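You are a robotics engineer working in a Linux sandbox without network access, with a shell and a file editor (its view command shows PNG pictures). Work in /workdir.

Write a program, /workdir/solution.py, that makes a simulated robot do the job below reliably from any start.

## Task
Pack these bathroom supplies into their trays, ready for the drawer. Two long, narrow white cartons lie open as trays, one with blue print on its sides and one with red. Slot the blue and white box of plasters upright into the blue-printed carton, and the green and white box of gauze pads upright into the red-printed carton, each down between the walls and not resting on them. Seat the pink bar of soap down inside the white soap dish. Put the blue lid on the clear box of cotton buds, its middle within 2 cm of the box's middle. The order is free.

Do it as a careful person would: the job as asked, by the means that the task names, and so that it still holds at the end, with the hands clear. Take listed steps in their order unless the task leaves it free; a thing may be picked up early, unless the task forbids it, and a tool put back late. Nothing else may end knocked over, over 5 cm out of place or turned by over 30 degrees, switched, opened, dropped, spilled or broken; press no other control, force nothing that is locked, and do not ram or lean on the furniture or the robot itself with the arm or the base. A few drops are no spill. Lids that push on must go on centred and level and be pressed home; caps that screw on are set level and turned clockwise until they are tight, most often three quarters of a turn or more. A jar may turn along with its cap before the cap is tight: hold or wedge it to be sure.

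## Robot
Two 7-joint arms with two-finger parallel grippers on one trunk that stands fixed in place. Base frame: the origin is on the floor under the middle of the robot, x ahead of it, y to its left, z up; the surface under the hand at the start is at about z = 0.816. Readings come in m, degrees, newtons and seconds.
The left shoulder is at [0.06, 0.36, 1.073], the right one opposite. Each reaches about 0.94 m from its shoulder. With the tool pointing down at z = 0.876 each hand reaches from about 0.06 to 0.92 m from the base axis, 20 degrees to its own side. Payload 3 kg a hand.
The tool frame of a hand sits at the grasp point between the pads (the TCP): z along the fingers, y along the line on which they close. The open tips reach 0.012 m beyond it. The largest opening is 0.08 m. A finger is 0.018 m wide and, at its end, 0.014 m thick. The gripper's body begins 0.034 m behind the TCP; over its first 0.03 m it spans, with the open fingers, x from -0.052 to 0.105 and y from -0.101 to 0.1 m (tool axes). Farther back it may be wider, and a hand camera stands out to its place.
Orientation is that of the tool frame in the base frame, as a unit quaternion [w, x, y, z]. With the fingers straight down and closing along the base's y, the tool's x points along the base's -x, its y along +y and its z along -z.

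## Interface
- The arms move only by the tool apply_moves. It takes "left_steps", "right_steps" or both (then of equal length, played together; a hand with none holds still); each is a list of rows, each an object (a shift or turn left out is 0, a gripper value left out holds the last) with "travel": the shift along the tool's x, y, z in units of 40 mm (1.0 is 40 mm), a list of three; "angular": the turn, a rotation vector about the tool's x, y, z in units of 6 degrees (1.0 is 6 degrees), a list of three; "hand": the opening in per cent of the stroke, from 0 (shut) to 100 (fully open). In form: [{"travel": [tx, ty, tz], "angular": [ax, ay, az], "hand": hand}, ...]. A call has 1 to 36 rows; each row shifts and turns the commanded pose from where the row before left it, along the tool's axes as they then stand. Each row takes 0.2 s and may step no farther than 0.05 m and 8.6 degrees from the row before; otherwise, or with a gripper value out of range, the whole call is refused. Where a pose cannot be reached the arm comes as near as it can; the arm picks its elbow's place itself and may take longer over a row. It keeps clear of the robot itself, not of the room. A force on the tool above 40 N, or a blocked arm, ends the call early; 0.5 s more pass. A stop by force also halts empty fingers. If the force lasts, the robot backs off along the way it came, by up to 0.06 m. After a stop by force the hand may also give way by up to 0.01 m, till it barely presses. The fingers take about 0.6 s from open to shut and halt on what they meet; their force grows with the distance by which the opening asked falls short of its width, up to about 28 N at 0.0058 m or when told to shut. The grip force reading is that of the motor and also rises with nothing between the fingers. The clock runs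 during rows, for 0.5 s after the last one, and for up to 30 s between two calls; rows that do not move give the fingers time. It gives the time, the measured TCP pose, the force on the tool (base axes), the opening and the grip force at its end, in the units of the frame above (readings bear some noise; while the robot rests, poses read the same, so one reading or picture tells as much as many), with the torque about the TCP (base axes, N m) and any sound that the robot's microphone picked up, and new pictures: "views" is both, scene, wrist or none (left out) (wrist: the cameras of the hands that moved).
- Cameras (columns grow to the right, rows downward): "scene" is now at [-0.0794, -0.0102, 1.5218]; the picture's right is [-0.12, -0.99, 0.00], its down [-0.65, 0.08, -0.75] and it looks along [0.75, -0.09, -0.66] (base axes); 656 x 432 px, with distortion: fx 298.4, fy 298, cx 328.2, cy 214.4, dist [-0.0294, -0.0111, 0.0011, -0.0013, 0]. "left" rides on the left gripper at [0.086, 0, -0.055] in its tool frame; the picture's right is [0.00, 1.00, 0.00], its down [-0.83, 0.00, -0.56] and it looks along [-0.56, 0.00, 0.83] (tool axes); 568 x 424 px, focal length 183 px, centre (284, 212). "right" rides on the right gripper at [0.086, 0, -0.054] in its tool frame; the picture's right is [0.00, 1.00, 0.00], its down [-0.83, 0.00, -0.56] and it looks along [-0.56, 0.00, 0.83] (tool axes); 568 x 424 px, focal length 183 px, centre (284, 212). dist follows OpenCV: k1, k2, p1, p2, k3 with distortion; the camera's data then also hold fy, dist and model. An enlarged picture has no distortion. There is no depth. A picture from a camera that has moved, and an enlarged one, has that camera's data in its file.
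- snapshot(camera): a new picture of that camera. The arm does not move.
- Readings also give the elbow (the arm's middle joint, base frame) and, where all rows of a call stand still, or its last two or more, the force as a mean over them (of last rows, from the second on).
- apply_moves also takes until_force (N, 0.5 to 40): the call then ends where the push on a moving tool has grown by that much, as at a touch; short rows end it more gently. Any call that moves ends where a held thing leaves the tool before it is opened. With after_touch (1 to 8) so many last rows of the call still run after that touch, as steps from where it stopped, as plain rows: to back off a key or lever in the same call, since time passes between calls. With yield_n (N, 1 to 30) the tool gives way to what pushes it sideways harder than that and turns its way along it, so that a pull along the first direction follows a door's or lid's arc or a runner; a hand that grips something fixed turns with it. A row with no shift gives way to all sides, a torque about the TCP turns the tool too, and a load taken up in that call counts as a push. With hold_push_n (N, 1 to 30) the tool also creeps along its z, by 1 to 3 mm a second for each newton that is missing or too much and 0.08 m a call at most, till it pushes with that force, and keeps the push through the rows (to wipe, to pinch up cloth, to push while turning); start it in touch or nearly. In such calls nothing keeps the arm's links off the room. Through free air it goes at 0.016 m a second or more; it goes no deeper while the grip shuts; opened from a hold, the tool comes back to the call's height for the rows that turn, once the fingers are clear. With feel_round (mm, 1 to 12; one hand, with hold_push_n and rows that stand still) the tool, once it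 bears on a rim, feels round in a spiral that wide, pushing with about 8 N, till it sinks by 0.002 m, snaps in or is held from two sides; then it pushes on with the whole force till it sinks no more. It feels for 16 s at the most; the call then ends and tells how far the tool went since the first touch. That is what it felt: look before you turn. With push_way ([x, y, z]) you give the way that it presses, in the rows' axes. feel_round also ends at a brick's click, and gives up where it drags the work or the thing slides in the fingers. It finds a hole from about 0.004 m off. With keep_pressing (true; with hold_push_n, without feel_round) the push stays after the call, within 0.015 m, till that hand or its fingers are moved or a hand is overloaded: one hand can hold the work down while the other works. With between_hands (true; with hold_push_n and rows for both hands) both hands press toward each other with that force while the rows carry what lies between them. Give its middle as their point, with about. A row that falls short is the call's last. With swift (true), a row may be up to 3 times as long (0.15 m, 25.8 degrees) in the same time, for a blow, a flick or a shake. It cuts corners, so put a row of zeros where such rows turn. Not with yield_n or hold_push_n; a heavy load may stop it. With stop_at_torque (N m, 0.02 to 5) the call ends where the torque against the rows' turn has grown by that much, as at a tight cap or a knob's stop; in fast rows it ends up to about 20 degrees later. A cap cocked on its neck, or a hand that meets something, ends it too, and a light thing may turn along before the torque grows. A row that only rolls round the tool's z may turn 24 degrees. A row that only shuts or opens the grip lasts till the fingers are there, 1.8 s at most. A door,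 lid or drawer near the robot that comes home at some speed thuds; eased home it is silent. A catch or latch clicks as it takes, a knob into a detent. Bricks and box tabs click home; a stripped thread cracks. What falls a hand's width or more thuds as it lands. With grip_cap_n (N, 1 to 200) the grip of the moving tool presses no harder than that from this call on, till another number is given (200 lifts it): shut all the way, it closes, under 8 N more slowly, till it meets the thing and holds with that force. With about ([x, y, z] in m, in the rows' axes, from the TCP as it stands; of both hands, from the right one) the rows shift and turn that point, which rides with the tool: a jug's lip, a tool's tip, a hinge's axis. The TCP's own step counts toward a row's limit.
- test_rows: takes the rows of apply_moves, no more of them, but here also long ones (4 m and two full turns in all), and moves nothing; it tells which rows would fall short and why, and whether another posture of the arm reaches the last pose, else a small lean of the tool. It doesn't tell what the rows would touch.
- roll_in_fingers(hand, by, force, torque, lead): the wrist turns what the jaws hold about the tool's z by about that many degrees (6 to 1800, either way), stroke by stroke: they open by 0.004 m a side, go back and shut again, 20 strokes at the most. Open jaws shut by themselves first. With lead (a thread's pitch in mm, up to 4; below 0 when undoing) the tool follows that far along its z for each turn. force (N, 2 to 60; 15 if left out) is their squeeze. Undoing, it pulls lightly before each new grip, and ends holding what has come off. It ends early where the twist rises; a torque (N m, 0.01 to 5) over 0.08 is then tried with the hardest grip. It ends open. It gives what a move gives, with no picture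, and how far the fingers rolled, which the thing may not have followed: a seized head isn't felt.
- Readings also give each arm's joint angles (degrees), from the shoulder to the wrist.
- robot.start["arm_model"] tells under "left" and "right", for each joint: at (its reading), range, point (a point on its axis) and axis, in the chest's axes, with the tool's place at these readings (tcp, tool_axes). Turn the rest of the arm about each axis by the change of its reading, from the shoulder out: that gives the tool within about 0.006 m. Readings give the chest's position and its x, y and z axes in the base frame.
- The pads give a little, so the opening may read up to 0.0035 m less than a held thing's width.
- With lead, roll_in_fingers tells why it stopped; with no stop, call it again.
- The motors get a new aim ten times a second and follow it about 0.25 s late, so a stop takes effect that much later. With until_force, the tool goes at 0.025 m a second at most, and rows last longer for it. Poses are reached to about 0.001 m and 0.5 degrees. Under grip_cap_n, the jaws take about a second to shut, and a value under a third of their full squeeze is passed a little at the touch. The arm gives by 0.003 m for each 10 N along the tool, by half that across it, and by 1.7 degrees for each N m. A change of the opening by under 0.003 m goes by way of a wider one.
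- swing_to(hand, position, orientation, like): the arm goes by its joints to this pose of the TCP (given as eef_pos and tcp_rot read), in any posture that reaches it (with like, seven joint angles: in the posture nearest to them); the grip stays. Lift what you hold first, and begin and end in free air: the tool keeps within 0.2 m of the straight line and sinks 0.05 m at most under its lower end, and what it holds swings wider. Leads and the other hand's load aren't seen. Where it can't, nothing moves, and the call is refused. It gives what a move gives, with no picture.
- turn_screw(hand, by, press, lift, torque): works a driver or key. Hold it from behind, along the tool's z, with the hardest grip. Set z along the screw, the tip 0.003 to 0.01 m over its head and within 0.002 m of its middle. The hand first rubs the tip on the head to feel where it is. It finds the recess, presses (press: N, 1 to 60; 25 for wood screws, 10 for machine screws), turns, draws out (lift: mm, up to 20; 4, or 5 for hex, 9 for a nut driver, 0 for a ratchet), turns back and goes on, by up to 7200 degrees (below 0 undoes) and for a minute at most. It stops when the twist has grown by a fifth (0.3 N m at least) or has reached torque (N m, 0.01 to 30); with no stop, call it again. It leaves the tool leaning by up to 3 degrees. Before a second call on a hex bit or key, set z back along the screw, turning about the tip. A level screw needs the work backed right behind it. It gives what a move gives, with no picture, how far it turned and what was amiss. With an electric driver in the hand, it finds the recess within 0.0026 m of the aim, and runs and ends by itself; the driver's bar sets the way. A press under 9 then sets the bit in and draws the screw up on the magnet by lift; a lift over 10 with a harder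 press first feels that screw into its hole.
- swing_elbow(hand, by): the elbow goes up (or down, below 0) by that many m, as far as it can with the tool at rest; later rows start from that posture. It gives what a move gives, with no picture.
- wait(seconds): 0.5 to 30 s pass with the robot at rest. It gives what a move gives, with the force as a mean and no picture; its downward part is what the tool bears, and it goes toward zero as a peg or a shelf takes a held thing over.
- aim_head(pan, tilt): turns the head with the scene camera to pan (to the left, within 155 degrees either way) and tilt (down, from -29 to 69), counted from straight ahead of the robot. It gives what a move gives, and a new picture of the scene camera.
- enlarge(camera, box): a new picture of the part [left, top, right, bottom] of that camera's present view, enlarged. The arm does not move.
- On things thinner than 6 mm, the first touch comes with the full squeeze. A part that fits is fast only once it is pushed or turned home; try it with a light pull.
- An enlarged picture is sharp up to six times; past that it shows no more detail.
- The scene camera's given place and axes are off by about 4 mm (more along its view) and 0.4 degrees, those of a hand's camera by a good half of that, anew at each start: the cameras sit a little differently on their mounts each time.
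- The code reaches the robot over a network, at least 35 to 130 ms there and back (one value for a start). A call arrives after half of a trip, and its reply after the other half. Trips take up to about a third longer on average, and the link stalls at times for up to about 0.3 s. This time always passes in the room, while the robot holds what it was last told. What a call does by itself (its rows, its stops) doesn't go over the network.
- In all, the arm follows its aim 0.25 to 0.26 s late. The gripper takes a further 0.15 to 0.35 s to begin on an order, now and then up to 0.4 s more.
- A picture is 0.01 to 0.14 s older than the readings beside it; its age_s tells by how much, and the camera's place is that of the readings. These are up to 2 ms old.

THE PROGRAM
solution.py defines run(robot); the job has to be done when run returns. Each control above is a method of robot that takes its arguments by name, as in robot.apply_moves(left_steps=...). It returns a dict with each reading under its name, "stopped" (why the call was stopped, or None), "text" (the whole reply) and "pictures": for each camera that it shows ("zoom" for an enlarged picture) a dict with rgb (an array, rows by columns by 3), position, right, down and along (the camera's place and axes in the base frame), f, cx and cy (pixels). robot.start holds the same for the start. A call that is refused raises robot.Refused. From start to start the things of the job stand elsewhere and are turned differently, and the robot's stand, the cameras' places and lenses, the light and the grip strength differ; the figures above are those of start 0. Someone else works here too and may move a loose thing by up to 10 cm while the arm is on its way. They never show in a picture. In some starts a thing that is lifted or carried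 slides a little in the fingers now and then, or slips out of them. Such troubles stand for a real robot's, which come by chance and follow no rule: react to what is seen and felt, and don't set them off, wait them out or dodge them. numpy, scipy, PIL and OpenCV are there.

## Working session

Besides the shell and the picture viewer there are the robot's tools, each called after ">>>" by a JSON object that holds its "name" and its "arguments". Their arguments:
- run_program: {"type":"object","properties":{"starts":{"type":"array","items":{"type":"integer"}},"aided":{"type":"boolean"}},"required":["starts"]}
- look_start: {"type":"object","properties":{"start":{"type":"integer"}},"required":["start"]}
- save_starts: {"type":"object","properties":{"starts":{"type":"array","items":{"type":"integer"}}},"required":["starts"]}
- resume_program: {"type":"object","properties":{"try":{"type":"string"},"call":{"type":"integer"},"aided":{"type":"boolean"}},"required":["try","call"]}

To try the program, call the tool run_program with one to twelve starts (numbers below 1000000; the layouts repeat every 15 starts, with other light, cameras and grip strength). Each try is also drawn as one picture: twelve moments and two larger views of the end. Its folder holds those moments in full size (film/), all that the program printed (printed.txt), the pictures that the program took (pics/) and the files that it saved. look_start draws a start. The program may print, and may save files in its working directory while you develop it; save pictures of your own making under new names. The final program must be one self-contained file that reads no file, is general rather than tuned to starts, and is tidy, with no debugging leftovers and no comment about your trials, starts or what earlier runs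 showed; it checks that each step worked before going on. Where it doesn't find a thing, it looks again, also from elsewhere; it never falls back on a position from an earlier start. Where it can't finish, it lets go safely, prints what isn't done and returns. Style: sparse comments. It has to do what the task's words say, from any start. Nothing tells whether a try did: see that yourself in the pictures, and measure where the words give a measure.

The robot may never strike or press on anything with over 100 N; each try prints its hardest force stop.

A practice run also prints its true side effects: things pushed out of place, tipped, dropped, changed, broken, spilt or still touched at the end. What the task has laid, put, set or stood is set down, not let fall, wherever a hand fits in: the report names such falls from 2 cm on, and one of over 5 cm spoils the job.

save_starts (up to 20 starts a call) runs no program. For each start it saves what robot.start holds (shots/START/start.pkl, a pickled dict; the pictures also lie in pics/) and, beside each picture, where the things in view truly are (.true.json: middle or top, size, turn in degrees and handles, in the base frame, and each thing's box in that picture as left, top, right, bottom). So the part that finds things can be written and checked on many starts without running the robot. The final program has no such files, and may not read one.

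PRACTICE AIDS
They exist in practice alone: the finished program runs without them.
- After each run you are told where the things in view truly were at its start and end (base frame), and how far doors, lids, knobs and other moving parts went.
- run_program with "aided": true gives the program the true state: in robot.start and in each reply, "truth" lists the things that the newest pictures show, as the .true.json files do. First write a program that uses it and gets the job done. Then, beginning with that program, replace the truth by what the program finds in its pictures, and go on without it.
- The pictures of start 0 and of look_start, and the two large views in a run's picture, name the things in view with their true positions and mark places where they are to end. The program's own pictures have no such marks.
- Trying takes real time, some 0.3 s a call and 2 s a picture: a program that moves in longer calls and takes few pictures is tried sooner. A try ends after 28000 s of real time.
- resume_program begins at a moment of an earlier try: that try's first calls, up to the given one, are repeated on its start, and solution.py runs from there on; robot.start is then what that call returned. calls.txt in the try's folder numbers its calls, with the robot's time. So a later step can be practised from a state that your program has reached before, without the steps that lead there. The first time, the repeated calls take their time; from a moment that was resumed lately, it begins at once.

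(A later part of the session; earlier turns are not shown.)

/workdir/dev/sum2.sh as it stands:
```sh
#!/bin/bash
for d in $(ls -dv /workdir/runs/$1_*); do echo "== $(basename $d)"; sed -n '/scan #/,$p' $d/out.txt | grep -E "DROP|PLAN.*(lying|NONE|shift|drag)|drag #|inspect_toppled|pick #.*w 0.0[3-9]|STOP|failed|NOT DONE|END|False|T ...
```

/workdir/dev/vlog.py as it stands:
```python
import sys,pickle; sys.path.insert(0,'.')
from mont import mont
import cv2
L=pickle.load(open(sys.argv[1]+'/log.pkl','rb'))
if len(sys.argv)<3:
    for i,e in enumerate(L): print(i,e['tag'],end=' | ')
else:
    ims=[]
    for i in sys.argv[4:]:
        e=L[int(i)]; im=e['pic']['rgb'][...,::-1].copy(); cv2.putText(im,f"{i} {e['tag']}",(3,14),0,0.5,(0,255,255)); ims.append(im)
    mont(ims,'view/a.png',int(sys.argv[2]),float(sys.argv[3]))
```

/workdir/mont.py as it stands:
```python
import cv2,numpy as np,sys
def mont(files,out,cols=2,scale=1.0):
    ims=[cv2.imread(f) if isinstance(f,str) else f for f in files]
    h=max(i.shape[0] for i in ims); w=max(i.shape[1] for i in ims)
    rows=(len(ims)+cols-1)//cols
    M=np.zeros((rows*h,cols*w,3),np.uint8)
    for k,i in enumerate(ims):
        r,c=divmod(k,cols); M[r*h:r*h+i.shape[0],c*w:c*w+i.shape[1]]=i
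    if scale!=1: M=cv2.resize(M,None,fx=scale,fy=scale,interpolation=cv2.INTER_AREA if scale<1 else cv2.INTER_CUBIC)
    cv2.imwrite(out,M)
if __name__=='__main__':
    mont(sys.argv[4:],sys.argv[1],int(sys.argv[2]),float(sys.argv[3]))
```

>>> {"name": "run_program", "arguments": {"starts": [16,17,18,20], "aided": true}}

```text
start 16: the program ran to its end; ended at 868 s after 428 calls; force stops 0; side effects: none; picture: runs/036_start16/film.png
truly, at the start (base frame, m): box of plasters middle [0.423, 0.169, 0.868], turned 42.0 degrees; toothpaste box top [0.52, -0.02, 0.819], turned -90.0 degrees; box of gauze pads middle [0.428, -0.017, 0.868], turned 146.0 degrees; toothpaste box top [0.52, -0.3, 0.819], turned -90.0 degrees; bar of soap middle [0.754, -0.221, 0.831], turned 160.0 degrees; soap dish top [0.891, -0.189, 0.826], turned 4.0 degrees; cotton bud box lid middle [0.408, -0.505, 0.822], turned -90.0 degrees; cotton bud box middle [0.431, -0.167, 0.829], turned -69.0 degrees; toothpaste box middle [0.52, -0.3, 0.835], turned -90.0 degrees; cotton bud middle [0.411, -0.173, 0.822], turned -68.0 degrees; cotton bud middle [0.417, -0.172, 0.822], turned -68.0 degrees; cotton bud middle [0.424, -0.172, 0.822], turned -68.0 degrees; cotton bud middle [0.428, -0.166, 0.822], turned -68.0 degrees; cotton bud middle [0.435, -0.165, 0.822], turned -68.0 degrees; cotton bud middle [0.441, -0.164, 0.822], turned -68.0 degrees; cotton bud middle [0.446, -0.159, 0.822], turned -68.0 degrees
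truly, at the end (base frame, m): box of plasters middle [0.519, -0.029, 0.871], turned -90.0 degrees; toothpaste box top [0.52, -0.02, 0.819], turned -90.0 degrees; box of gauze pads middle [0.436, -0.251, 0.842], turned 84.0 degrees; toothpaste box top [0.52, -0.3, 0.819], turned -90.0 degrees; bar of soap middle [0.754, -0.221, 0.831], turned 160.0 degrees; soap dish top [0.891, -0.189, 0.826], turned 4.0 degrees; cotton bud box lid middle [0.408, -0.505, 0.822], turned -90.0 degrees; cotton bud box middle [0.431, -0.165, 0.829], turned -68.0 degrees
truly, parts that move: top supply drawer slides from 0 (shut) to 400 (open) mm: 0 at the start, 0 to 0 on the way, 0 at the end; toothbrush button slides from 0 (shut) to 2 (open) mm: -0 at the start, -0 to -0 on the way, -0 at the end
The gauze: the right hand did not arrive (the held thing left the tool (dev)).
The gauze lying front up: a finger met something on the way down.
The plasters: the left hand did not arrive (the held thing left the tool (dev)).
The plasters: the right hand did not arrive (stopped in row 6 (right hand): the held thing left the tool; the commanded pose is now the measured one).
The plasters: the left hand did not arrive (the held thing left the tool (dev)).
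The plasters: the right hand did not arrive (the held thing left the tool (dev)).
The gauze lying front up: a finger met something on the way down.
The gauze lying front up: a finger met something on the way down.
The gauze lying front up: a finger met something on the way down.
The gauze lying front up: a finger met something on the way down.
The gauze lying front up: a finger met something on the way down.
gauze -> red carton: NOT DONE
plasters -> blue carton: done

start 17: the program ran to its end; ended at 1380 s after 669 calls; force stops 1, the hardest at 73 N; side effects: none; picture: runs/036_start17/film.png
truly, at the start (base frame, m): box of plasters middle [0.373, 0.126, 0.868], turned -129.0 degrees; toothpaste box top [0.462, -0.039, 0.819], turned 102.0 degrees; box of gauze pads middle [0.345, -0.013, 0.868], turned -160.0 degrees; toothpaste box top [0.47, -0.3, 0.819], turned -90.0 degrees; bar of soap middle [0.68, -0.24, 0.831], turned 78.0 degrees; soap dish top [0.848, -0.206, 0.826], turned 146.0 degrees; cotton bud box lid middle [0.451, -0.461, 0.822], turned -90.0 degrees; cotton bud box middle [0.36, -0.18, 0.829], turned -90.0 degrees; toothpaste box middle [0.462, -0.039, 0.835], turned 102.0 degrees; toothbrush middle [0.58, 0.05, 0.824], turned -95.0 degrees; toothpaste box middle [0.47, -0.3, 0.835], turned -90.0 degrees; cotton bud middle [0.377, -0.179, 0.822], turned -90.0 degrees; cotton bud middle [0.383, -0.18, 0.822], turned -90.0 degrees; cotton bud middle [0.358, -0.179, 0.822], turned -90.0 degrees; cotton bud middle [0.364, -0.18, 0.822], turned -90.0 degrees; cotton bud middle [0.371, -0.182, 0.822], turned -90.0 degrees
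truly, at the end (base frame, m): box of plasters middle [0.462, -0.038, 0.871], turned 101.0 degrees; toothpaste box top [0.461, -0.039, 0.819], turned 101.0 degrees; box of gauze pads middle [0.37, -0.28, 0.852], turned 88.0 degrees; toothpaste box top [0.47, -0.3, 0.819], turned -90.0 degrees; bar of soap middle [0.68, -0.24, 0.831], turned 78.0 degrees; soap dish top [0.848, -0.206, 0.826], turned 146.0 degrees; cotton bud box lid middle [0.451, -0.461, 0.822], turned -90.0 degrees; cotton bud box middle [0.358, -0.18, 0.829], turned -88.0 degrees; hairbrush middle [0.596, -0.46, 0.836], turned -96.0 degrees
truly, parts that move: hair dryer switch slides from 0 (shut) to 16 (open) mm: 0 at the start, 0 to 0 on the way, 0 at the end; top supply drawer slides from 0 (shut) to 400 (open) mm: 0 at the start, 0 to 0 on the way, 0 at the end; toothbrush button slides from 0 (shut) to 2 (open) mm: -0 at the start, -0 to -0 on the way, -0 at the end; top toiletry drawer slides from 0 (shut) to 400 (open) mm: 0 at the start, 0 to 0 on the way, 0 at the end
The gauze: the right hand did not arrive (the held thing left the tool (dev)).
The gauze: the right hand did not arrive (the held thing left the tool (dev)).
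The gauze lying right up: the left hand did not arrive (out of reach).
The plasters: the left hand did not arrive (the held thing left the tool (dev)).
The plasters: the right hand did not arrive (the held thing left the tool (dev)).
The plasters: the right hand did not arrive (the held thing left the tool (dev)).
The gauze lying right up: it is not where it was.
The gauze lying right up: the fingers did not meet it.
The gauze lying right up: the left hand did not arrive (out of reach).
The gauze lying right up: it is not where it was.
The gauze lying right up: the fingers did not meet it.
Looking or moving: the right hand did not arrive (stopped in row 15 (right hand): the force on the tool passed its limit at 73 N (the readings are from after the stop); the commanded pose is now the measured one).
Looking or moving: the right hand did not arrive (out of reach).
The gauze lying right up: the fingers did not meet it.
The gauze lying right up: it is not where it was.
The gauze lying right up: the left hand did not arrive (out of reach).
gauze -> red carton: NOT DONE
plasters -> blue carton: done

start 18: the program ran to its end; ended at 1917 s after 999 calls; force stops 2, the hardest at 40 N; side effects: none; picture: runs/036_start18/film.png
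truly, at the start (base frame, m): box of plasters middle [0.43, 0.152, 0.868], turned -167.0 degrees; toothpaste box top [0.52, 0.03, 0.819], turned -90.0 degrees; box of gauze pads middle [0.4, 0.05, 0.868], turned -90.0 degrees; toothpaste box top [0.52, -0.25, 0.819], turned -90.0 degrees; bar of soap middle [0.729, -0.119, 0.831], turned 119.0 degrees; soap dish top [0.882, -0.078, 0.826], turned -103.0 degrees; cotton bud box lid middle [0.539, -0.405, 0.822], turned -90.0 degrees; cotton bud box middle [0.399, -0.134, 0.829], turned 4.0 degrees; toothpaste box middle [0.52, -0.25, 0.835], turned -90.0 degrees; cotton bud middle [0.399, -0.155, 0.822], turned 4.0 degrees; cotton bud middle [0.4, -0.149, 0.822], turned 4.0 degrees; cotton bud middle [0.401, -0.142, 0.822], turned 4.0 degrees; cotton bud middle [0.398, -0.136, 0.822], turned 4.0 degrees; cotton bud middle [0.399, -0.13, 0.822], turned 4.0 degrees; cotton bud middle [0.4, -0.123, 0.822], turned 4.0 degrees; cotton bud middle [0.396, -0.117, 0.822], turned 4.0 degrees
truly, at the end (base frame, m): box of plasters middle [0.524, 0.031, 0.871], turned 93.0 degrees; toothpaste box top [0.524, 0.031, 0.819], turned -88.0 degrees; box of gauze pads middle [0.52, -0.248, 0.871], turned 90.0 degrees; toothpaste box top [0.52, -0.25, 0.819], turned -90.0 degrees; bar of soap middle [0.729, -0.119, 0.831], turned 119.0 degrees; soap dish top [0.882, -0.078, 0.826], turned -103.0 degrees; cotton bud box lid middle [0.539, -0.405, 0.822], turned -90.0 degrees; cotton bud box middle [0.397, -0.134, 0.829], turned 5.0 degrees
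truly, parts that move: top supply drawer slides from 0 (shut) to 400 (open) mm: 0 at the start, 0 to 0 on the way, 0 at the end; toothbrush button slides from 0 (shut) to 2 (open) mm: -0 at the start, -0 to -0 on the way, -0 at the end; hair dryer switch slides from 0 (shut) to 16 (open) mm: 0 at the start, 0 to 0 on the way, 0 at the end; wipes pack lid turns from 0 (shut) to 125 (open) degrees: -0 at the start, -0 to -0 on the way, -0 at the end; top toiletry drawer slides from 0 (shut) to 400 (open) mm: 0 at the start, 0 to 0 on the way, 0 at the end
The gauze: the right hand did not arrive (the held thing left the tool (dev)).
The gauze: the left hand did not arrive (the held thing left the tool (dev)).
The gauze lying front up: the grip missed.
Looking or moving: the right hand did not arrive (stopped in row 14 (right hand): the force on the tool passed its limit at 40 N (the readings are from after the stop); the commanded pose is now the measured one).
Looking or moving: the right hand did not arrive (stopped in row 15 (right hand): the force on the tool passed its limit at 40 N (the readings are from after the stop); the commanded pose is now the measured one).
The gauze: the right hand did not arrive (the held thing left the tool (dev)).
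The plasters: the right hand did not arrive (the held thing left the tool (dev)).
The plasters: the left hand did not arrive (the held thing left the tool (dev)).
The plasters: the left hand did not arrive (the held thing left the tool (dev)).
gauze -> red carton: done
plasters -> blue carton: done

start 20: the program ran to its end; ended at 1080 s after 539 calls; force stops 0; side effects: none; picture: runs/036_start20/film.png
truly, at the start (base frame, m): box of plasters middle [0.384, 0.158, 0.868], turned -155.0 degrees; toothpaste box top [0.47, 0.03, 0.819], turned -90.0 degrees; box of gauze pads middle [0.347, 0.066, 0.868], turned 128.0 degrees; toothpaste box top [0.47, -0.25, 0.819], turned -90.0 degrees; bar of soap middle [0.697, -0.191, 0.831], turned -86.0 degrees; soap dish top [0.824, -0.159, 0.826], turned -172.0 degrees; cotton bud box lid middle [0.464, -0.489, 0.822], turned -90.0 degrees; cotton bud box middle [0.35, -0.113, 0.829], turned -14.0 degrees; toothpaste box middle [0.47, -0.25, 0.835], turned -90.0 degrees; toothbrush button middle [0.735, -0.28, 0.906], slid to -0.0 (shut 0.0, open 0.002); toothbrush middle [0.65, 0.11, 0.824], turned -86.0 degrees; tumbler middle [0.78, 0.18, 0.862], turned -90.0 degrees; toothbrush middle [0.58, 0.1, 0.824], turned -95.0 degrees; toothbrush pot middle [0.82, 0.05, 0.866], turned -90.0 degrees; electric toothbrush middle [0.75, -0.28, 0.923], turned -90.0 degrees; comb middle [0.59, -0.15, 0.818], turned -83.0 degrees
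truly, at the end (base frame, m): box of plasters middle [0.471, 0.028, 0.871], turned -90.0 degrees; toothpaste box top [0.47, 0.03, 0.819], turned -90.0 degrees; box of gauze pads middle [0.469, -0.246, 0.871], turned -90.0 degrees; toothpaste box top [0.47, -0.25, 0.819], turned -90.0 degrees; bar of soap middle [0.697, -0.191, 0.831], turned -86.0 degrees; soap dish top [0.824, -0.159, 0.826], turned -172.0 degrees; cotton bud box lid middle [0.464, -0.489, 0.822], turned -90.0 degrees; cotton bud box middle [0.35, -0.113, 0.829], turned -14.0 degrees
truly, parts that move: toothbrush button slides from 0 (shut) to 2 (open) mm: -0 at the start, -0 to -0 on the way, -0 at the end; hair dryer switch slides from 0 (shut) to 16 (open) mm: 0 at the start, 0 to 0 on the way, 0 at the end; top supply drawer slides from 0 (shut) to 400 (open) mm: 0 at the start, 0 to 0 on the way, 0 at the end; top toiletry drawer slides from 0 (shut) to 400 (open) mm: 0 at the start, 0 to 0 on the way, 0 at the end
The gauze: the left hand did not arrive (the held thing left the tool (dev)).
The gauze: the right hand did not arrive (the held thing left the tool (dev)).
The gauze: the left hand did not arrive (the held thing left the tool (dev)).
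The gauze lying front up: the left hand did not arrive (out of reach).
The plasters: the left hand did not arrive (the held thing left the tool (dev)).
The plasters lying front up: the left hand did not arrive (stopped in row 8 (left hand): the held thing left the tool; the commanded pose is now the measured one).
The plasters: the left hand did not arrive (the held thing left the tool (dev)).
The plasters: the right hand did not arrive (the held thing left the tool (dev)).
The gauze lying front up: there is no clear way to carry it.
gauze -> red carton: done
plasters -> blue carton: done
```

```bash
cd /workdir; dev/sum2.sh 036 | cut -c1-165 | head -150
```

```text
== 036_start16
   DROP gauze row 12 of 19 [0.5192, -0.2959, 0.956]
  inspect_toppled #53 c110 gauze lying front up [ 433. -255.  840.] err [ 1.2  2.  -1.3] -0.3 tilt 89/90 fit 0.86/1.00
  plan #53 c110 PLAN pack gauze lying front up left cost 0.8 gap 29 grasp [ 0.2 -2.   0. ] [ 0.2 -0.3] askew 24 lean [ 12.9 -47. ]
>> The gauze lying front up: a finger met something on the way down.
  inspect_toppled #57 c126 gauze lying front up [ 432. -254.  841.] err [ 0.6  1.  -0.9] -1.5 tilt 88/90 fit 0.87/1.00
   DROP plasters row 2 of 12 [0.508, 0.0147, 0.9554]
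   DROP plasters row 0 of 6 [0.4808, 0.0711, 0.9555]
   DROP plasters row 16 of 27 [0.4815, -0.0366, 0.9557]
  plan #103 c270 PLAN shift gauze lying front up left cost 4.1 gap 24 grasp [18.8  5.2  0. ] [33.2 -0.6] askew 24 lean [ 25.7 -20.3]
>> The gauze lying front up: a finger met something on the way down.
  inspect_toppled #107 c286 gauze lying front up [ 432. -254.  841.] err [ 1.5  1.3 -0.2] -0.9 tilt 88/90 fit 0.87/1.00
  plan #107 c286 PLAN drag gauze lying front up DRAG right cost 4.4 gap 41 [ -6.4 -52.1] way [-133.4    0.7    1.2] 
  drag #108 c299 F [-0.8, 0.3, -0.9] went [ -6.1 -51.8 -10.3] 
  inspect_toppled #110 c307 gauze lying back up NONE [ 441. -323.  852.] err [ 10.9 -46.9  50.4] -26.0 tilt 127/90 fit 0.46/1.00
  inspect_toppled #117 c322 gauze lying front up [ 433. -255.  841.] err [ 1.2  1.2 -1.1] -1.2 tilt 88/90 fit 0.87/1.00
  plan #117 c322 PLAN pack gauze lying front up right cost 4.1 gap 24 grasp [-0.9 -5.8  0. ] [-2.6 -0.9] askew 23 lean [  9.7 -43.9]
>> The gauze lying front up: a finger met something on the way down.
  inspect_toppled #121 c337 gauze lying front up [ 432. -254.  841.] err [ 1.8  0.6 -0.9] -1.5 tilt 88/90 fit 0.87/1.00
  plan #121 c337 PLAN shift gauze lying front up left cost 8.5 gap 21 grasp [25.1  7.4  0. ] [35.  -1.1] askew 24 lean [ 26.7 -27.8]
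>> The gauze lying front up: a finger met something on the way down.
  inspect_toppled #125 c353 gauze lying front up [ 433. -253.  841.] err [ 0.7  1.2 -0.2] -0.8 tilt 88/90 fit 0.87/1.00
  plan #125 c353 PLAN drag gauze lying front up DRAG right cost 4.4 gap 50 [ -7.2 -52.9] way [180.    0.    1.2] 
  drag #126 c366 F [0.4, 0.0, -0.5] went [ -7.3 -52.5 -11.2] 
  inspect_toppled #128 c374 gauze lying back up NONE [ 441. -321.  853.] err [  9.9 -46.6  50.6] -26.7 tilt 128/90 fit 0.46/1.00
  inspect_toppled #135 c389 gauze lying front up [ 435. -253.  841.] err [ 0.4  0.7 -1.2] -0.5 tilt 89/90 fit 0.87/1.00
  plan #135 c389 PLAN pack gauze lying front up left cost 0.8 gap 30 grasp [-1.1 -0.7  0. ] [ 0.2 -0.1] askew 24 lean [ 14.4 -44.9]
>> The gauze lying front up: a finger met something on the way down.
  inspect_toppled #139 c405 gauze lying front up [ 434. -253.  841.] err [ 0.7  1.  -0.7] -1.2 tilt 88/90 fit 0.87/1.00
  plan #139 c405 PLAN shift gauze lying front up left cost 6.1 gap 20 grasp [-15.4  -7.5   0. ] [35.  -0.7] askew 24 lean [ 29.5 -17.5]
>> The gauze lying front up: a finger met something on the way down.
  inspect_toppled #143 c421 gauze lying front up [ 435. -252.  842.] err [1.2 1.1 0.1] -1.3 tilt 88/90 fit 0.86/1.00
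>> gauze -> red carton: NOT DONE
END t 867.7 cpu 230 pics 147 calls 428
== 036_start17
   DROP gauze row 5 of 15 [0.4619, -0.2659, 0.9575]
  inspect_toppled #53 c110 gauze lying left up [ 407. -121.  851.] err [ 0.5 -0.5 -1.4] -49.8 tilt 91/90 fit 0.79/1.00
  plan #53 c110 PLAN pack gauze lying left up right cost 0.7 gap 31 grasp [1.4 3.5 0. ] [0.7 1.2] askew 1 lean [-39.1 -26.6]
   DROP gauze row 9 of 16 [0.469, -0.2964, 0.9544]
  inspect_toppled #76 c176 gauze lying right up [ 384. -278.  852.] err [0.4 0.4 0.3] -78.5 tilt 92/90 fit 0.69/1.00
  plan #76 c176 PLAN pack gauze lying right up left cost 1.5 gap 27 grasp [-1.2 -8.5  0. ] [0.1 0.5] askew 2 lean [ -7.8 -45.3]
>> The gauze lying right up: the left hand did not arrive (out of reach).
  inspect_toppled #78 c188 gauze lying right up [ 383. -278.  853.] err [0.7 0.3 1.2] -76.7 tilt 92/90 fit 0.69/1.00
   DROP plasters row 8 of 14 [0.4625, -0.0403, 0.9549]
  inspect_toppled #92 c227 plasters lying front up [502.  16. 851.] err [ 0.7  0.3 -0.8] 0.0 tilt 117/117 fit 0.89/1.00
  plan #92 c227 PLAN pack plasters lying front up right cost 15.3 gap 5 grasp [-25.    0.3   0. ] [-5.1  5. ] askew 27 lean [-10.9  45.8]
  pick #95 c237 w 0.0709 t 440.2 0.91/0.95
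   DROP plasters row 6 of 13 [0.461, -0.0381, 0.9564]
   DROP plasters row 26 of 36 [0.4624, -0.0383, 1.046]
  inspect_toppled #123 c319 plasters lying right up [478. -95. 881.] err [ 1.3 -1.1 -0.9] -0.4 tilt 52/54 fit 0.67/1.00
  plan #123 c319 PLAN pack plasters lying right up left cost 0.8 gap 50 grasp [0.1 0.9 0. ] [-0.5  0.2] askew 39 lean [ 4.4 11.2]
  plan #142 c379 PLAN shift gauze lying right up right cost 1.2 gap 37 grasp [5.8 3.5 0. ] [-12.2   0.4] askew 2 lean [-3.   4.4]
  track failed #143 call 383: it is not where it was ['0.43/1.00']
>> The gauze lying right up: it is not where it was.
  inspect_toppled #145 c391 gauze lying right up [ 383. -278.  852.] err [0.8 0.2 0.3] -80.5 tilt 93/90 fit 0.70/1.00
  plan #145 c391 PLAN drag gauze lying right up DRAG left cost 0.4 gap 50 [-27.6 -41.9] way [79.   0.2 -0.8] 
  drag failed #146 call 404: the fingers did not meet it []
>> The gauze lying right up: the fingers did not meet it.
  inspect_toppled #148 c412 gauze lying left up NONE [ 373. -289.  833.] err [  5.9  12.6 -15.6] -88.4 tilt 97/90 fit 0.37/1.00
  inspect_toppled #155 c427 gauze lying right up [ 370. -279.  849.] err [ 5.3 -0.4 -2.1] 14.2 tilt 98/90 fit 0.67/1.00
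  plan #155 c427 PLAN pack gauze lying right up left cost 1.9 gap 32 grasp [ -5.6 -11.6   0. ] [-1.   0.1] askew 8 lean [-11.9 -46.8]
>> The gauze lying right up: the left hand did not arrive (out of reach).
  inspect_toppled #157 c439 gauze lying right up [ 373. -280.  853.] err [ 1.7 -0.1  0.7] 28.9 tilt 92/90 fit 0.70/1.00
  plan #157 c439 PLAN shift gauze lying right up left cost 4.1 gap 28 grasp [28.6  1.6  0. ] [-35.    0.8] askew 2 lean [-0.3 26.8]
  track failed #158 call 444: it is not where it was ['0.58/1.00']
>> The gauze lying right up: it is not where it was.
  inspect_toppled #160 c452 gauze lying right up [ 373. -280.  852.] err [ 1.7 -0.   0.1] 30.7 tilt 92/90 fit 0.70/1.00
  plan #160 c452 PLAN drag gauze lying right up DRAG left cost 0.4 gap 50 [-18.1 -46.8] way [62.1  0.2 -0.6] 
  drag failed #161 call 465: the fingers did not meet it []
>> The gauze lying right up: the fingers did not meet it.
  inspect_toppled #163 c473 gauze lying right up NONE [ 331. -320.  848.] err [-34.2 -39.4 -20.9] -71.2 tilt 110/90 fit 0.28/1.00
  inspect_toppled #170 c488 gauze lying right up NONE [ 361. -285.  849.] err [ 9.4  4.5 -1.3] 61.4 tilt 102/90 fit 0.59/1.00
  inspect_toppled #172 c492 gauze lying back up NONE [ 297. -441.  811.] err [-179.   -13.8  -29.3] 57.2 tilt 84/90 fit 0.18/1.00
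  inspect_toppled #174 c496 gauze lying front up NONE [ 422. -217.  852.] err [ 48.5 -61.7  22.4] -78.4 tilt 116/90 fit 0.30/1.00
  inspect_toppled #188 c520 gauze lying front up NONE [ 312. -327.  812.] err [ 21.1 -78.4 -24.9] -69.4 tilt 77/90 fit 0.12/1.00
  inspect_toppled #190 c524 gauze lying back up NONE [ 309. -416.  815.] err [  92.6 -121.3   19.6] -60.8 tilt 93/90 fit 0.07/1.00
  inspect_toppled #192 c528 gauze lying back up NONE [ 405. -241.  846.] err [ 20.2 -43.9  19.7] -72.5 tilt 143/90 fit 0.50/1.00
  inspect_toppled #204 c553 gauze lying back up NONE [ 307. -533.  835.] err [-245.8   22.2  -85.1] 83.0 tilt 105/90 fit 0.04/1.00
   STOP inspect_toppled gauze lying back up call 554 stopped in row 15 (right hand): the force on the tool passed its limit at 73 N (the readings are from after th
  inspect_toppled failed #204 call 554: the right hand did not arrive (stopped in row 15 (right hand): the force on the tool passed its limit at 73 N (the readings a
  verify failed #204 call 554: the right hand did not arrive (stopped in row 15 (right hand): the force on the tool passed its limit at 73 N (the readings are from a
>> Looking or moving: the right hand did not arrive (stopped in row 15 (right hand): the force on the tool passed its limit at 73 N (the readings are from after the 
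>> Looking or moving: the right hand did not arrive (out of reach).
  inspect_toppled #211 c570 gauze lying right up [ 364. -280.  850.] err [ 6.1  0.4 -1.4] -85.2 tilt 97/90 fit 0.67/1.00
  plan #211 c570 PLAN drag gauze lying right up DRAG left cost 0.4 gap 50 [ -2.3 -50. ] way [66.2  0.  -0.7] 
  drag failed #212 call 583: the fingers did not meet it []
>> The gauze lying right up: the fingers did not meet it.
  inspect_toppled #214 c591 gauze lying right up NONE [ 355. -337.  828.] err [-44.8 -43.5 -12.4] -41.8 tilt 78/90 fit 0.48/1.00
  inspect_toppled #221 c606 gauze lying right up NONE [ 366. -281.  849.] err [ 4.3  0.8 -2. ] -85.6 tilt 98/90 fit 0.65/1.00
  inspect_toppled #223 c610 gauze lying back up NONE [ 307. -447.  845.] err [ 103.3 -111.7   92.5] -64.4 tilt 106/90 fit 0.03/1.00
  inspect_toppled #225 c614 gauze lying front up NONE [ 392. -233.  866.] err [ 8.8 -7.9 52.7] 83.8 tilt 143/90 fit 0.33/1.00
  inspect_toppled #239 c638 gauze lying right up [ 368. -281.  852.] err [ 1.9  0.7 -0.4] -69.8 tilt 92/90 fit 0.73/1.00
  plan #239 c638 PLAN pack gauze NONE 
  plan #239 c638 PLAN shift gauze lying right up right cost 1.3 gap 34 grasp [-10.6  -2.2   0. ] [-19.8   0.1] askew 2 lean [-1.1  8.4]
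  track failed #240 call 642: it is not where it was ['0.78/0.98']
>> The gauze lying right up: it is not where it was.
  inspect_toppled #242 c650 gauze lying right up [ 368. -280.  852.] err [ 1.8  0.5 -0.3] -67.3 tilt 92/90 fit 0.70/1.00
  plan #242 c650 PLAN pack gauze lying right up left cost 3.6 gap 30 grasp [  3.3 -21.4   0. ] [3.3 1.5] askew 2 lean [-16.8 -50.7]
>> The gauze lying right up: the left hand did not arrive (out of reach).
  inspect_toppled #244 c662 gauze lying right up [ 368. -281.  852.] err [1.7 0.6 0.1] -67.2 tilt 92/90 fit 0.70/1.00
>> gauze -> red carton: NOT DONE
END t 1379.6 cpu 405 pics 248 calls 669
== 036_start18
   DROP gauze row 9 of 15 [0.5193, -0.2477, 0.9571]
  inspect_toppled #53 c110 gauze lying front up [ 572. -213.  851.] err [ 0.1 -0.2 -1.4] -0.6 tilt 117/117 fit 0.89/1.00
  plan #53 c110 PLAN pack gauze lying front up right cost 12.6 gap 7 grasp [-23.2   1.3   0. ] [-3.3  2.4] askew 27 lean [-2.3 48.5]
  pick #56 c120 w 0.0724 t 201.4 0.90/0.95
  inspect_toppled #68 c152 gauze lying front up [455.  38. 846.] err [-1.   0.6 -3. ] -1.2 tilt 73/68 fit 0.88/1.00
  plan #68 c152 PLAN pack gauze lying front up right cost 3.6 gap 19 grasp [0.1 3.1 0. ] [2.6 2.1] askew 17 lean [-6.1 28.1]
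  pick #71 c163 w 0.0711 t 286.1 0.90/0.96
   DROP gauze row 5 of 15 [0.5098, -0.2169, 0.9567]
  inspect_toppled #91 c220 gauze lying front up [482. -76. 848.] err [-0.5  0.8 -0.9] 0.4 tilt 88/90 fit 0.89/1.00
  plan #91 c220 PLAN pack gauze lying front up left cost 2.5 gap 22 grasp [-5.2 -6.4  0. ] [3.6 0.3] askew 39 lean [-24.7 -41.8]
   MOVED blue carton [0.52, 0.03, 0.835] -90.0 -> [0.524, 0.031, 0.835] -88.0 0 at pick gauze lying front up 432.4
>> The gauze lying front up: the grip missed.
  inspect_toppled #95 c238 gauze lying front up NONE [482. -77. 855.] err [3.6 5.  1.7] 12.9 tilt 90/90 fit 0.17/1.00
  inspect_toppled #102 c253 gauze lying right up NONE [473. -81. 852.] err [ 1.9 14.8 -3.9] -15.4 tilt 87/90 fit 0.49/1.00
  inspect_toppled #104 c257 gauze lying back up NONE [ 473. -226.  853.] err [ 14.6 131.5 -71.1] 64.8 tilt 95/90 fit 0.13/1.00
  inspect_toppled #106 c262 gauze lying front up NONE [456.  91. 846.] err [-75.2 147.7 -41.1] 58.4 tilt 74/90 fit 0.10/1.00
  inspect_toppled #123 c293 gauze lying right up NONE [476. -60. 850.] err [20.6  4.5 -1.7] -25.3 tilt 95/90 fit 0.63/1.00
  inspect_toppled #125 c298 gauze lying front up NONE [448. 103. 818.] err [ 18.4 186.4  15. ] 87.5 tilt 113/90 fit 0.17/1.00
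  inspect_toppled #127 c303 gauze lying left up NONE [ 503. -110.  861.] err [21.1 30.2  4.8] 0.3 tilt 116/90 fit 0.59/1.00
  inspect_toppled #137 c324 gauze lying front up NONE [ 348. -313.  831.] err [-257.1   24.4  -96.4] -49.5 tilt 105/90 fit 0.15/1.00
  inspect_toppled #139 c328 gauze lying right up NONE [ 453. -189.  848.] err [-116.8   -9.5   -8.3] -34.5 tilt 92/90 fit 0.48/1.00
  inspect_toppled #141 c332 gauze lying back up NONE [ 356. -395.  810.] err [ 180.7 -292.5   49.5] 14.2 tilt 88/90 fit 0.11/1.00
  inspect_toppled #149 c349 gauze lying back up NONE [603.  64. 850.] err [  40.2 -170.3  -49.1] 10.7 tilt 66/90 fit 0.17/1.00
  inspect_toppled #151 c353 gauze lying front up NONE [639. -88. 850.] err [ -18.3 -149.3   17.5] -17.9 tilt 79/90 fit 0.17/1.00
  inspect_toppled #153 c357 gauze lying front up NONE [590. -85. 823.] err [-68.1  83.    0.2] -67.8 tilt 96/90 fit 0.38/1.00
  inspect_toppled #161 c374 gauze lying back up NONE [ 612. -294.  848.] err [234.3  87.   -8.8] -12.5 tilt 89/90 fit 0.24/1.00
  inspect_toppled #163 c378 gauze lying back up NONE [ 608. -195.  816.] err [-45.1 163.6  32.8] -85.0 tilt 71/90 fit 0.33/1.00
  inspect_toppled #165 c382 gauze lying back up NONE [ 682. -149.  847.] err [192.6  56.5 -51.4] 30.7 tilt 71/90 fit 0.34/1.00
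  inspect_toppled #179 c412 gauze lying front up NONE [371. 344. 816.] err [-308.3 -263.9 -167. ] -44.3 tilt 108/90 fit 0.07/1.00
  inspect_toppled #181 c416 gauze lying front up NONE [343. 172. 823.] err [112.1 253.8 -82.1] -61.2 tilt 97/90 fit 0.10/1.00
  inspect_toppled #183 c420 gauze lying back up NONE [366. 236. 845.] err [-89.  317.2  69. ] 72.7 tilt 84/90 fit 0.13/1.00
  inspect_toppled #191 c437 gauze lying front up NONE [611. 391. 829.] err [482.3  41.9  -9.9] -41.8 tilt 92/90 fit 0.09/1.00
  inspect_toppled #193 c441 gauze lying front up NONE [655. 242. 812.] err [179.6 313.1 -36.3] 70.3 tilt 90/90 fit 0.03/1.00
  inspect_toppled #195 c445 gauze lying front up NONE [601. 171. 830.] err [  1.9 264.4  72.4] 51.8 tilt 120/90 fit 0.33/1.00
  inspect_toppled #203 c463 gauze lying back up NONE [ 366. -528.  817.] err [-345.5  237.6 -209.5] -2.6 tilt 103/90 fit 0.14/1.00
   STOP inspect_toppled gauze lying back up call 464 stopped in row 14 (right hand): the force on the tool passed its limit at 40 N (the readings are from after th
  inspect_toppled failed #203 call 464: the right hand did not arrive (stopped in row 14 (right hand): the force on the tool passed its limit at 40 N (the readings a
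  verify failed #203 call 464: the right hand did not arrive (stopped in row 14 (right hand): the force on the tool passed its limit at 40 N (the readings are from a
>> Looking or moving: the right hand did not arrive (stopped in row 14 (right hand): the force on the tool passed its limit at 40 N (the readings are from after the 
  inspect_toppled #210 c479 gauze lying right up NONE [475. -81. 852.] err [ 1.7 13.4 -3.1] -15.1 tilt 88/90 fit 0.50/1.00
  inspect_toppled #212 c483 gauze lying front up NONE [ 432. -196.  845.] err [ -53.2 -112.9  -42.2] 62.8 tilt 81/90 fit 0.12/1.00
  inspect_toppled #214 c487 gauze lying front up NONE [406. -51. 839.] err [67.8 55.2  8. ] 12.1 tilt 100/90 fit 0.03/1.00
  inspect_toppled #228 c511 gauze lying left up NONE [476. -91. 859.] err [-6.7 17.3  3.9] -43.2 tilt 84/90 fit 0.33/1.00
  inspect_toppled #230 c516 gauze lying front up NONE [362. 142. 823.] err [-144.   179.9 -107.4] 65.0 tilt 87/90 fit 0.13/1.00
  inspect_toppled #232 c521 gauze lying right up NONE [ 492. -141.  850.] err [ 62.5 -10.4  -8.5] 1.6 tilt 88/90 fit 0.44/1.00
  inspect_toppled #242 c544 gauze lying back up NONE [ 484. -182.  846.] err [ 96.9  39.6 -10.9] -45.8 tilt 81/90 fit 0.16/1.00
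  inspect_toppled #244 c548 gauze lying front up NONE [ 361. -213.  848.] err [  87.7 -159.9   36.6] -0.4 tilt 80/90 fit 0.11/1.00
```

```bash
cd /workdir && dev/sum2.sh 036 | cut -c1-165 | tail -n +151 | grep -v "NONE \[" | head -60; python3 dev/vlog.py runs/036_start16 3 0.9 52 53 54 55 104 105 && cp view/a.png view/b.png && python3 dev/vlog.py runs/036_start17 3 0.9 70 75 76 143 199 204;  cp view/a.png view/c.png; python3 dev/vlog.py runs/036_start18 3 0.9 90 91 93 96 101 102
```

```text
   STOP inspect_toppled gauze lying back up call 686 stopped in row 15 (right hand): the force on the tool passed its limit at 40 N (the readings are from after th
  inspect_toppled failed #308 call 686: the right hand did not arrive (stopped in row 15 (right hand): the force on the tool passed its limit at 40 N (the readings a
>> Looking or moving: the right hand did not arrive (stopped in row 15 (right hand): the force on the tool passed its limit at 40 N (the readings are from after the 
  inspect_toppled #338 c745 gauze lying right up [489. -77. 854.] err [-0.4 -0.6 -0.5] -2.8 tilt 91/90 fit 0.69/1.00
  plan #338 c745 PLAN pack gauze lying right up right cost 0.7 gap 33 grasp [ 2.9 -2.4  0. ] [ 2.  -0.2] askew 18 lean [-41.4 -28.9]
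   DROP gauze row 2 of 15 [0.4999, -0.168, 0.9561]
   DROP plasters row 4 of 14 [0.5094, 0.0601, 0.956]
  inspect_toppled #378 c864 plasters lying back up [447. 174. 830.] err [ 0.2 -0.   0.9] 0.4 tilt 89/90 fit 0.78/1.00
  plan #378 c864 PLAN pack plasters lying back up right cost 0.7 gap 29 grasp [-2. -0.  0.] [-0.   0.8] askew 1 lean [-28.  -30.8]
  pick #381 c875 w 0.0704 t 1634.1 0.77/0.94
   DROP plasters row 3 of 14 [0.5121, 0.0827, 0.9555]
   DROP plasters row 2 of 30 [0.4622, 0.1481, 0.9562]
END t 1917.1 cpu 578 pics 424 calls 999
== 036_start20
   DROP gauze row 7 of 18 [0.4596, -0.2197, 0.9648]
   DROP gauze row 2 of 13 [0.4538, -0.1966, 0.9749]
  inspect_toppled #67 c149 gauze lying front up [ 380. -119.  856.] err [-0.1  0.8  0.7] -1.1 tilt 88/90 fit 0.89/1.00
  plan #67 c149 PLAN pack gauze lying front up left cost 1.0 gap 28 grasp [-0.3 -0.3  0. ] [3.8 1.9] askew 2 lean [-11.  -41.7]
  pick #70 c160 w 0.0713 t 264.5 0.89/0.95
   DROP gauze row 17 of 22 [0.4697, -0.2481, 0.9546]
  inspect_toppled #90 c217 gauze lying front up [ 420. -226.  850.] err [-0.1 -0.7 -1.9] -0.6 tilt 118/117 fit 0.85/1.00
  plan #90 c217 PLAN pack gauze lying front up left cost 4.9 gap 19 grasp [-16.5   1.4   0. ] [-2.3  2.6] askew 28 lean [  3.2 -56.6]
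>> The gauze lying front up: the left hand did not arrive (out of reach).
  inspect_toppled #92 c229 gauze lying front up [ 420. -227.  850.] err [-0.1 -0.2 -2.6] -0.5 tilt 119/117 fit 0.81/1.00
   DROP plasters row 5 of 12 [0.469, 0.0308, 0.9567]
  inspect_toppled #106 c269 plasters lying front up [514.  73. 853.] err [-0.5 -0.7 -1. ] -0.5 tilt 120/120 fit 0.87/1.00
  plan #106 c269 PLAN pack plasters lying front up left cost 11.1 gap 8 grasp [-18.5  -1.5   0. ] [5.  4.9] askew 30 lean [ 1.2 56.4]
  pick #109 c279 w 0.0706 t 510.8 0.87/0.95
  inspect_toppled #119 c305 plasters lying front up [515.  73. 852.] err [-0.1  1.3 -0.9] 0.4 tilt 119/120 fit 0.88/1.00
  plan #119 c305 PLAN pack plasters lying front up left cost 11.0 gap 8 grasp [-16.9  -3.2   0. ] [3. 5.] askew 29 lean [ 3.1 56.9]
  pick #122 c315 w 0.0705 t 573.8 0.87/0.95
   DROP plasters row 3 of 14 [0.4777, 0.0771, 0.9569]
  inspect_toppled #141 c371 plasters lying back up [455. 236. 829.] err [ 0.2 -1.1 -0.2] -0.4 tilt 90/90 fit 0.75/1.00
  plan #141 c371 PLAN pack plasters lying back up right cost 0.9 gap 28 grasp [-3.7  2.2  0. ] [-0.5  1. ] askew 1 lean [-32.1 -25.8]
  pick #144 c382 w 0.071 t 712.2 0.70/0.94
   DROP plasters row 8 of 13 [0.4702, 0.0284, 0.9562]
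  plan #158 c426 PLAN shift gauze lying front up left cost 6.4 gap 14 grasp [11.3  1.   0. ] [34.9 -0.1] askew 29 lean [  2.9 -40.2]
  pick #161 c437 w 0.0726 t 838.2 0.87/0.93
  inspect_toppled #166 c453 gauze lying front up [346.  64. 828.] err [-0.1  0.4 -0.9] -1.1 tilt 89/90 fit 0.86/1.00
  plan #166 c453 PLAN pack gauze lying front up left cost 2.4 gap 26 grasp [-4.2 -3.9  0. ] [-3.7  0.7] askew 1 lean [ 38.3 -13.1]
  pick #169 c463 w 0.0705 t 897.1 0.89/0.95
>> The gauze lying front up: there is no clear way to carry it.
  inspect_toppled #172 c474 gauze lying back up [348.  65. 829.] err [-0.6  0.1 -0.4] -0.1 tilt 90/90 fit 0.88/1.00
  plan #172 c474 PLAN pack gauze lying back up left cost 1.8 gap 26 grasp [-6.3 -7.8  0. ] [ 0.6 -0.1] askew 0 lean [ 36.6 -14.2]
  pick #175 c484 w 0.0721 t 951.1 0.87/0.96
END t 1079.6 cpu 289 pics 195 calls 539
```

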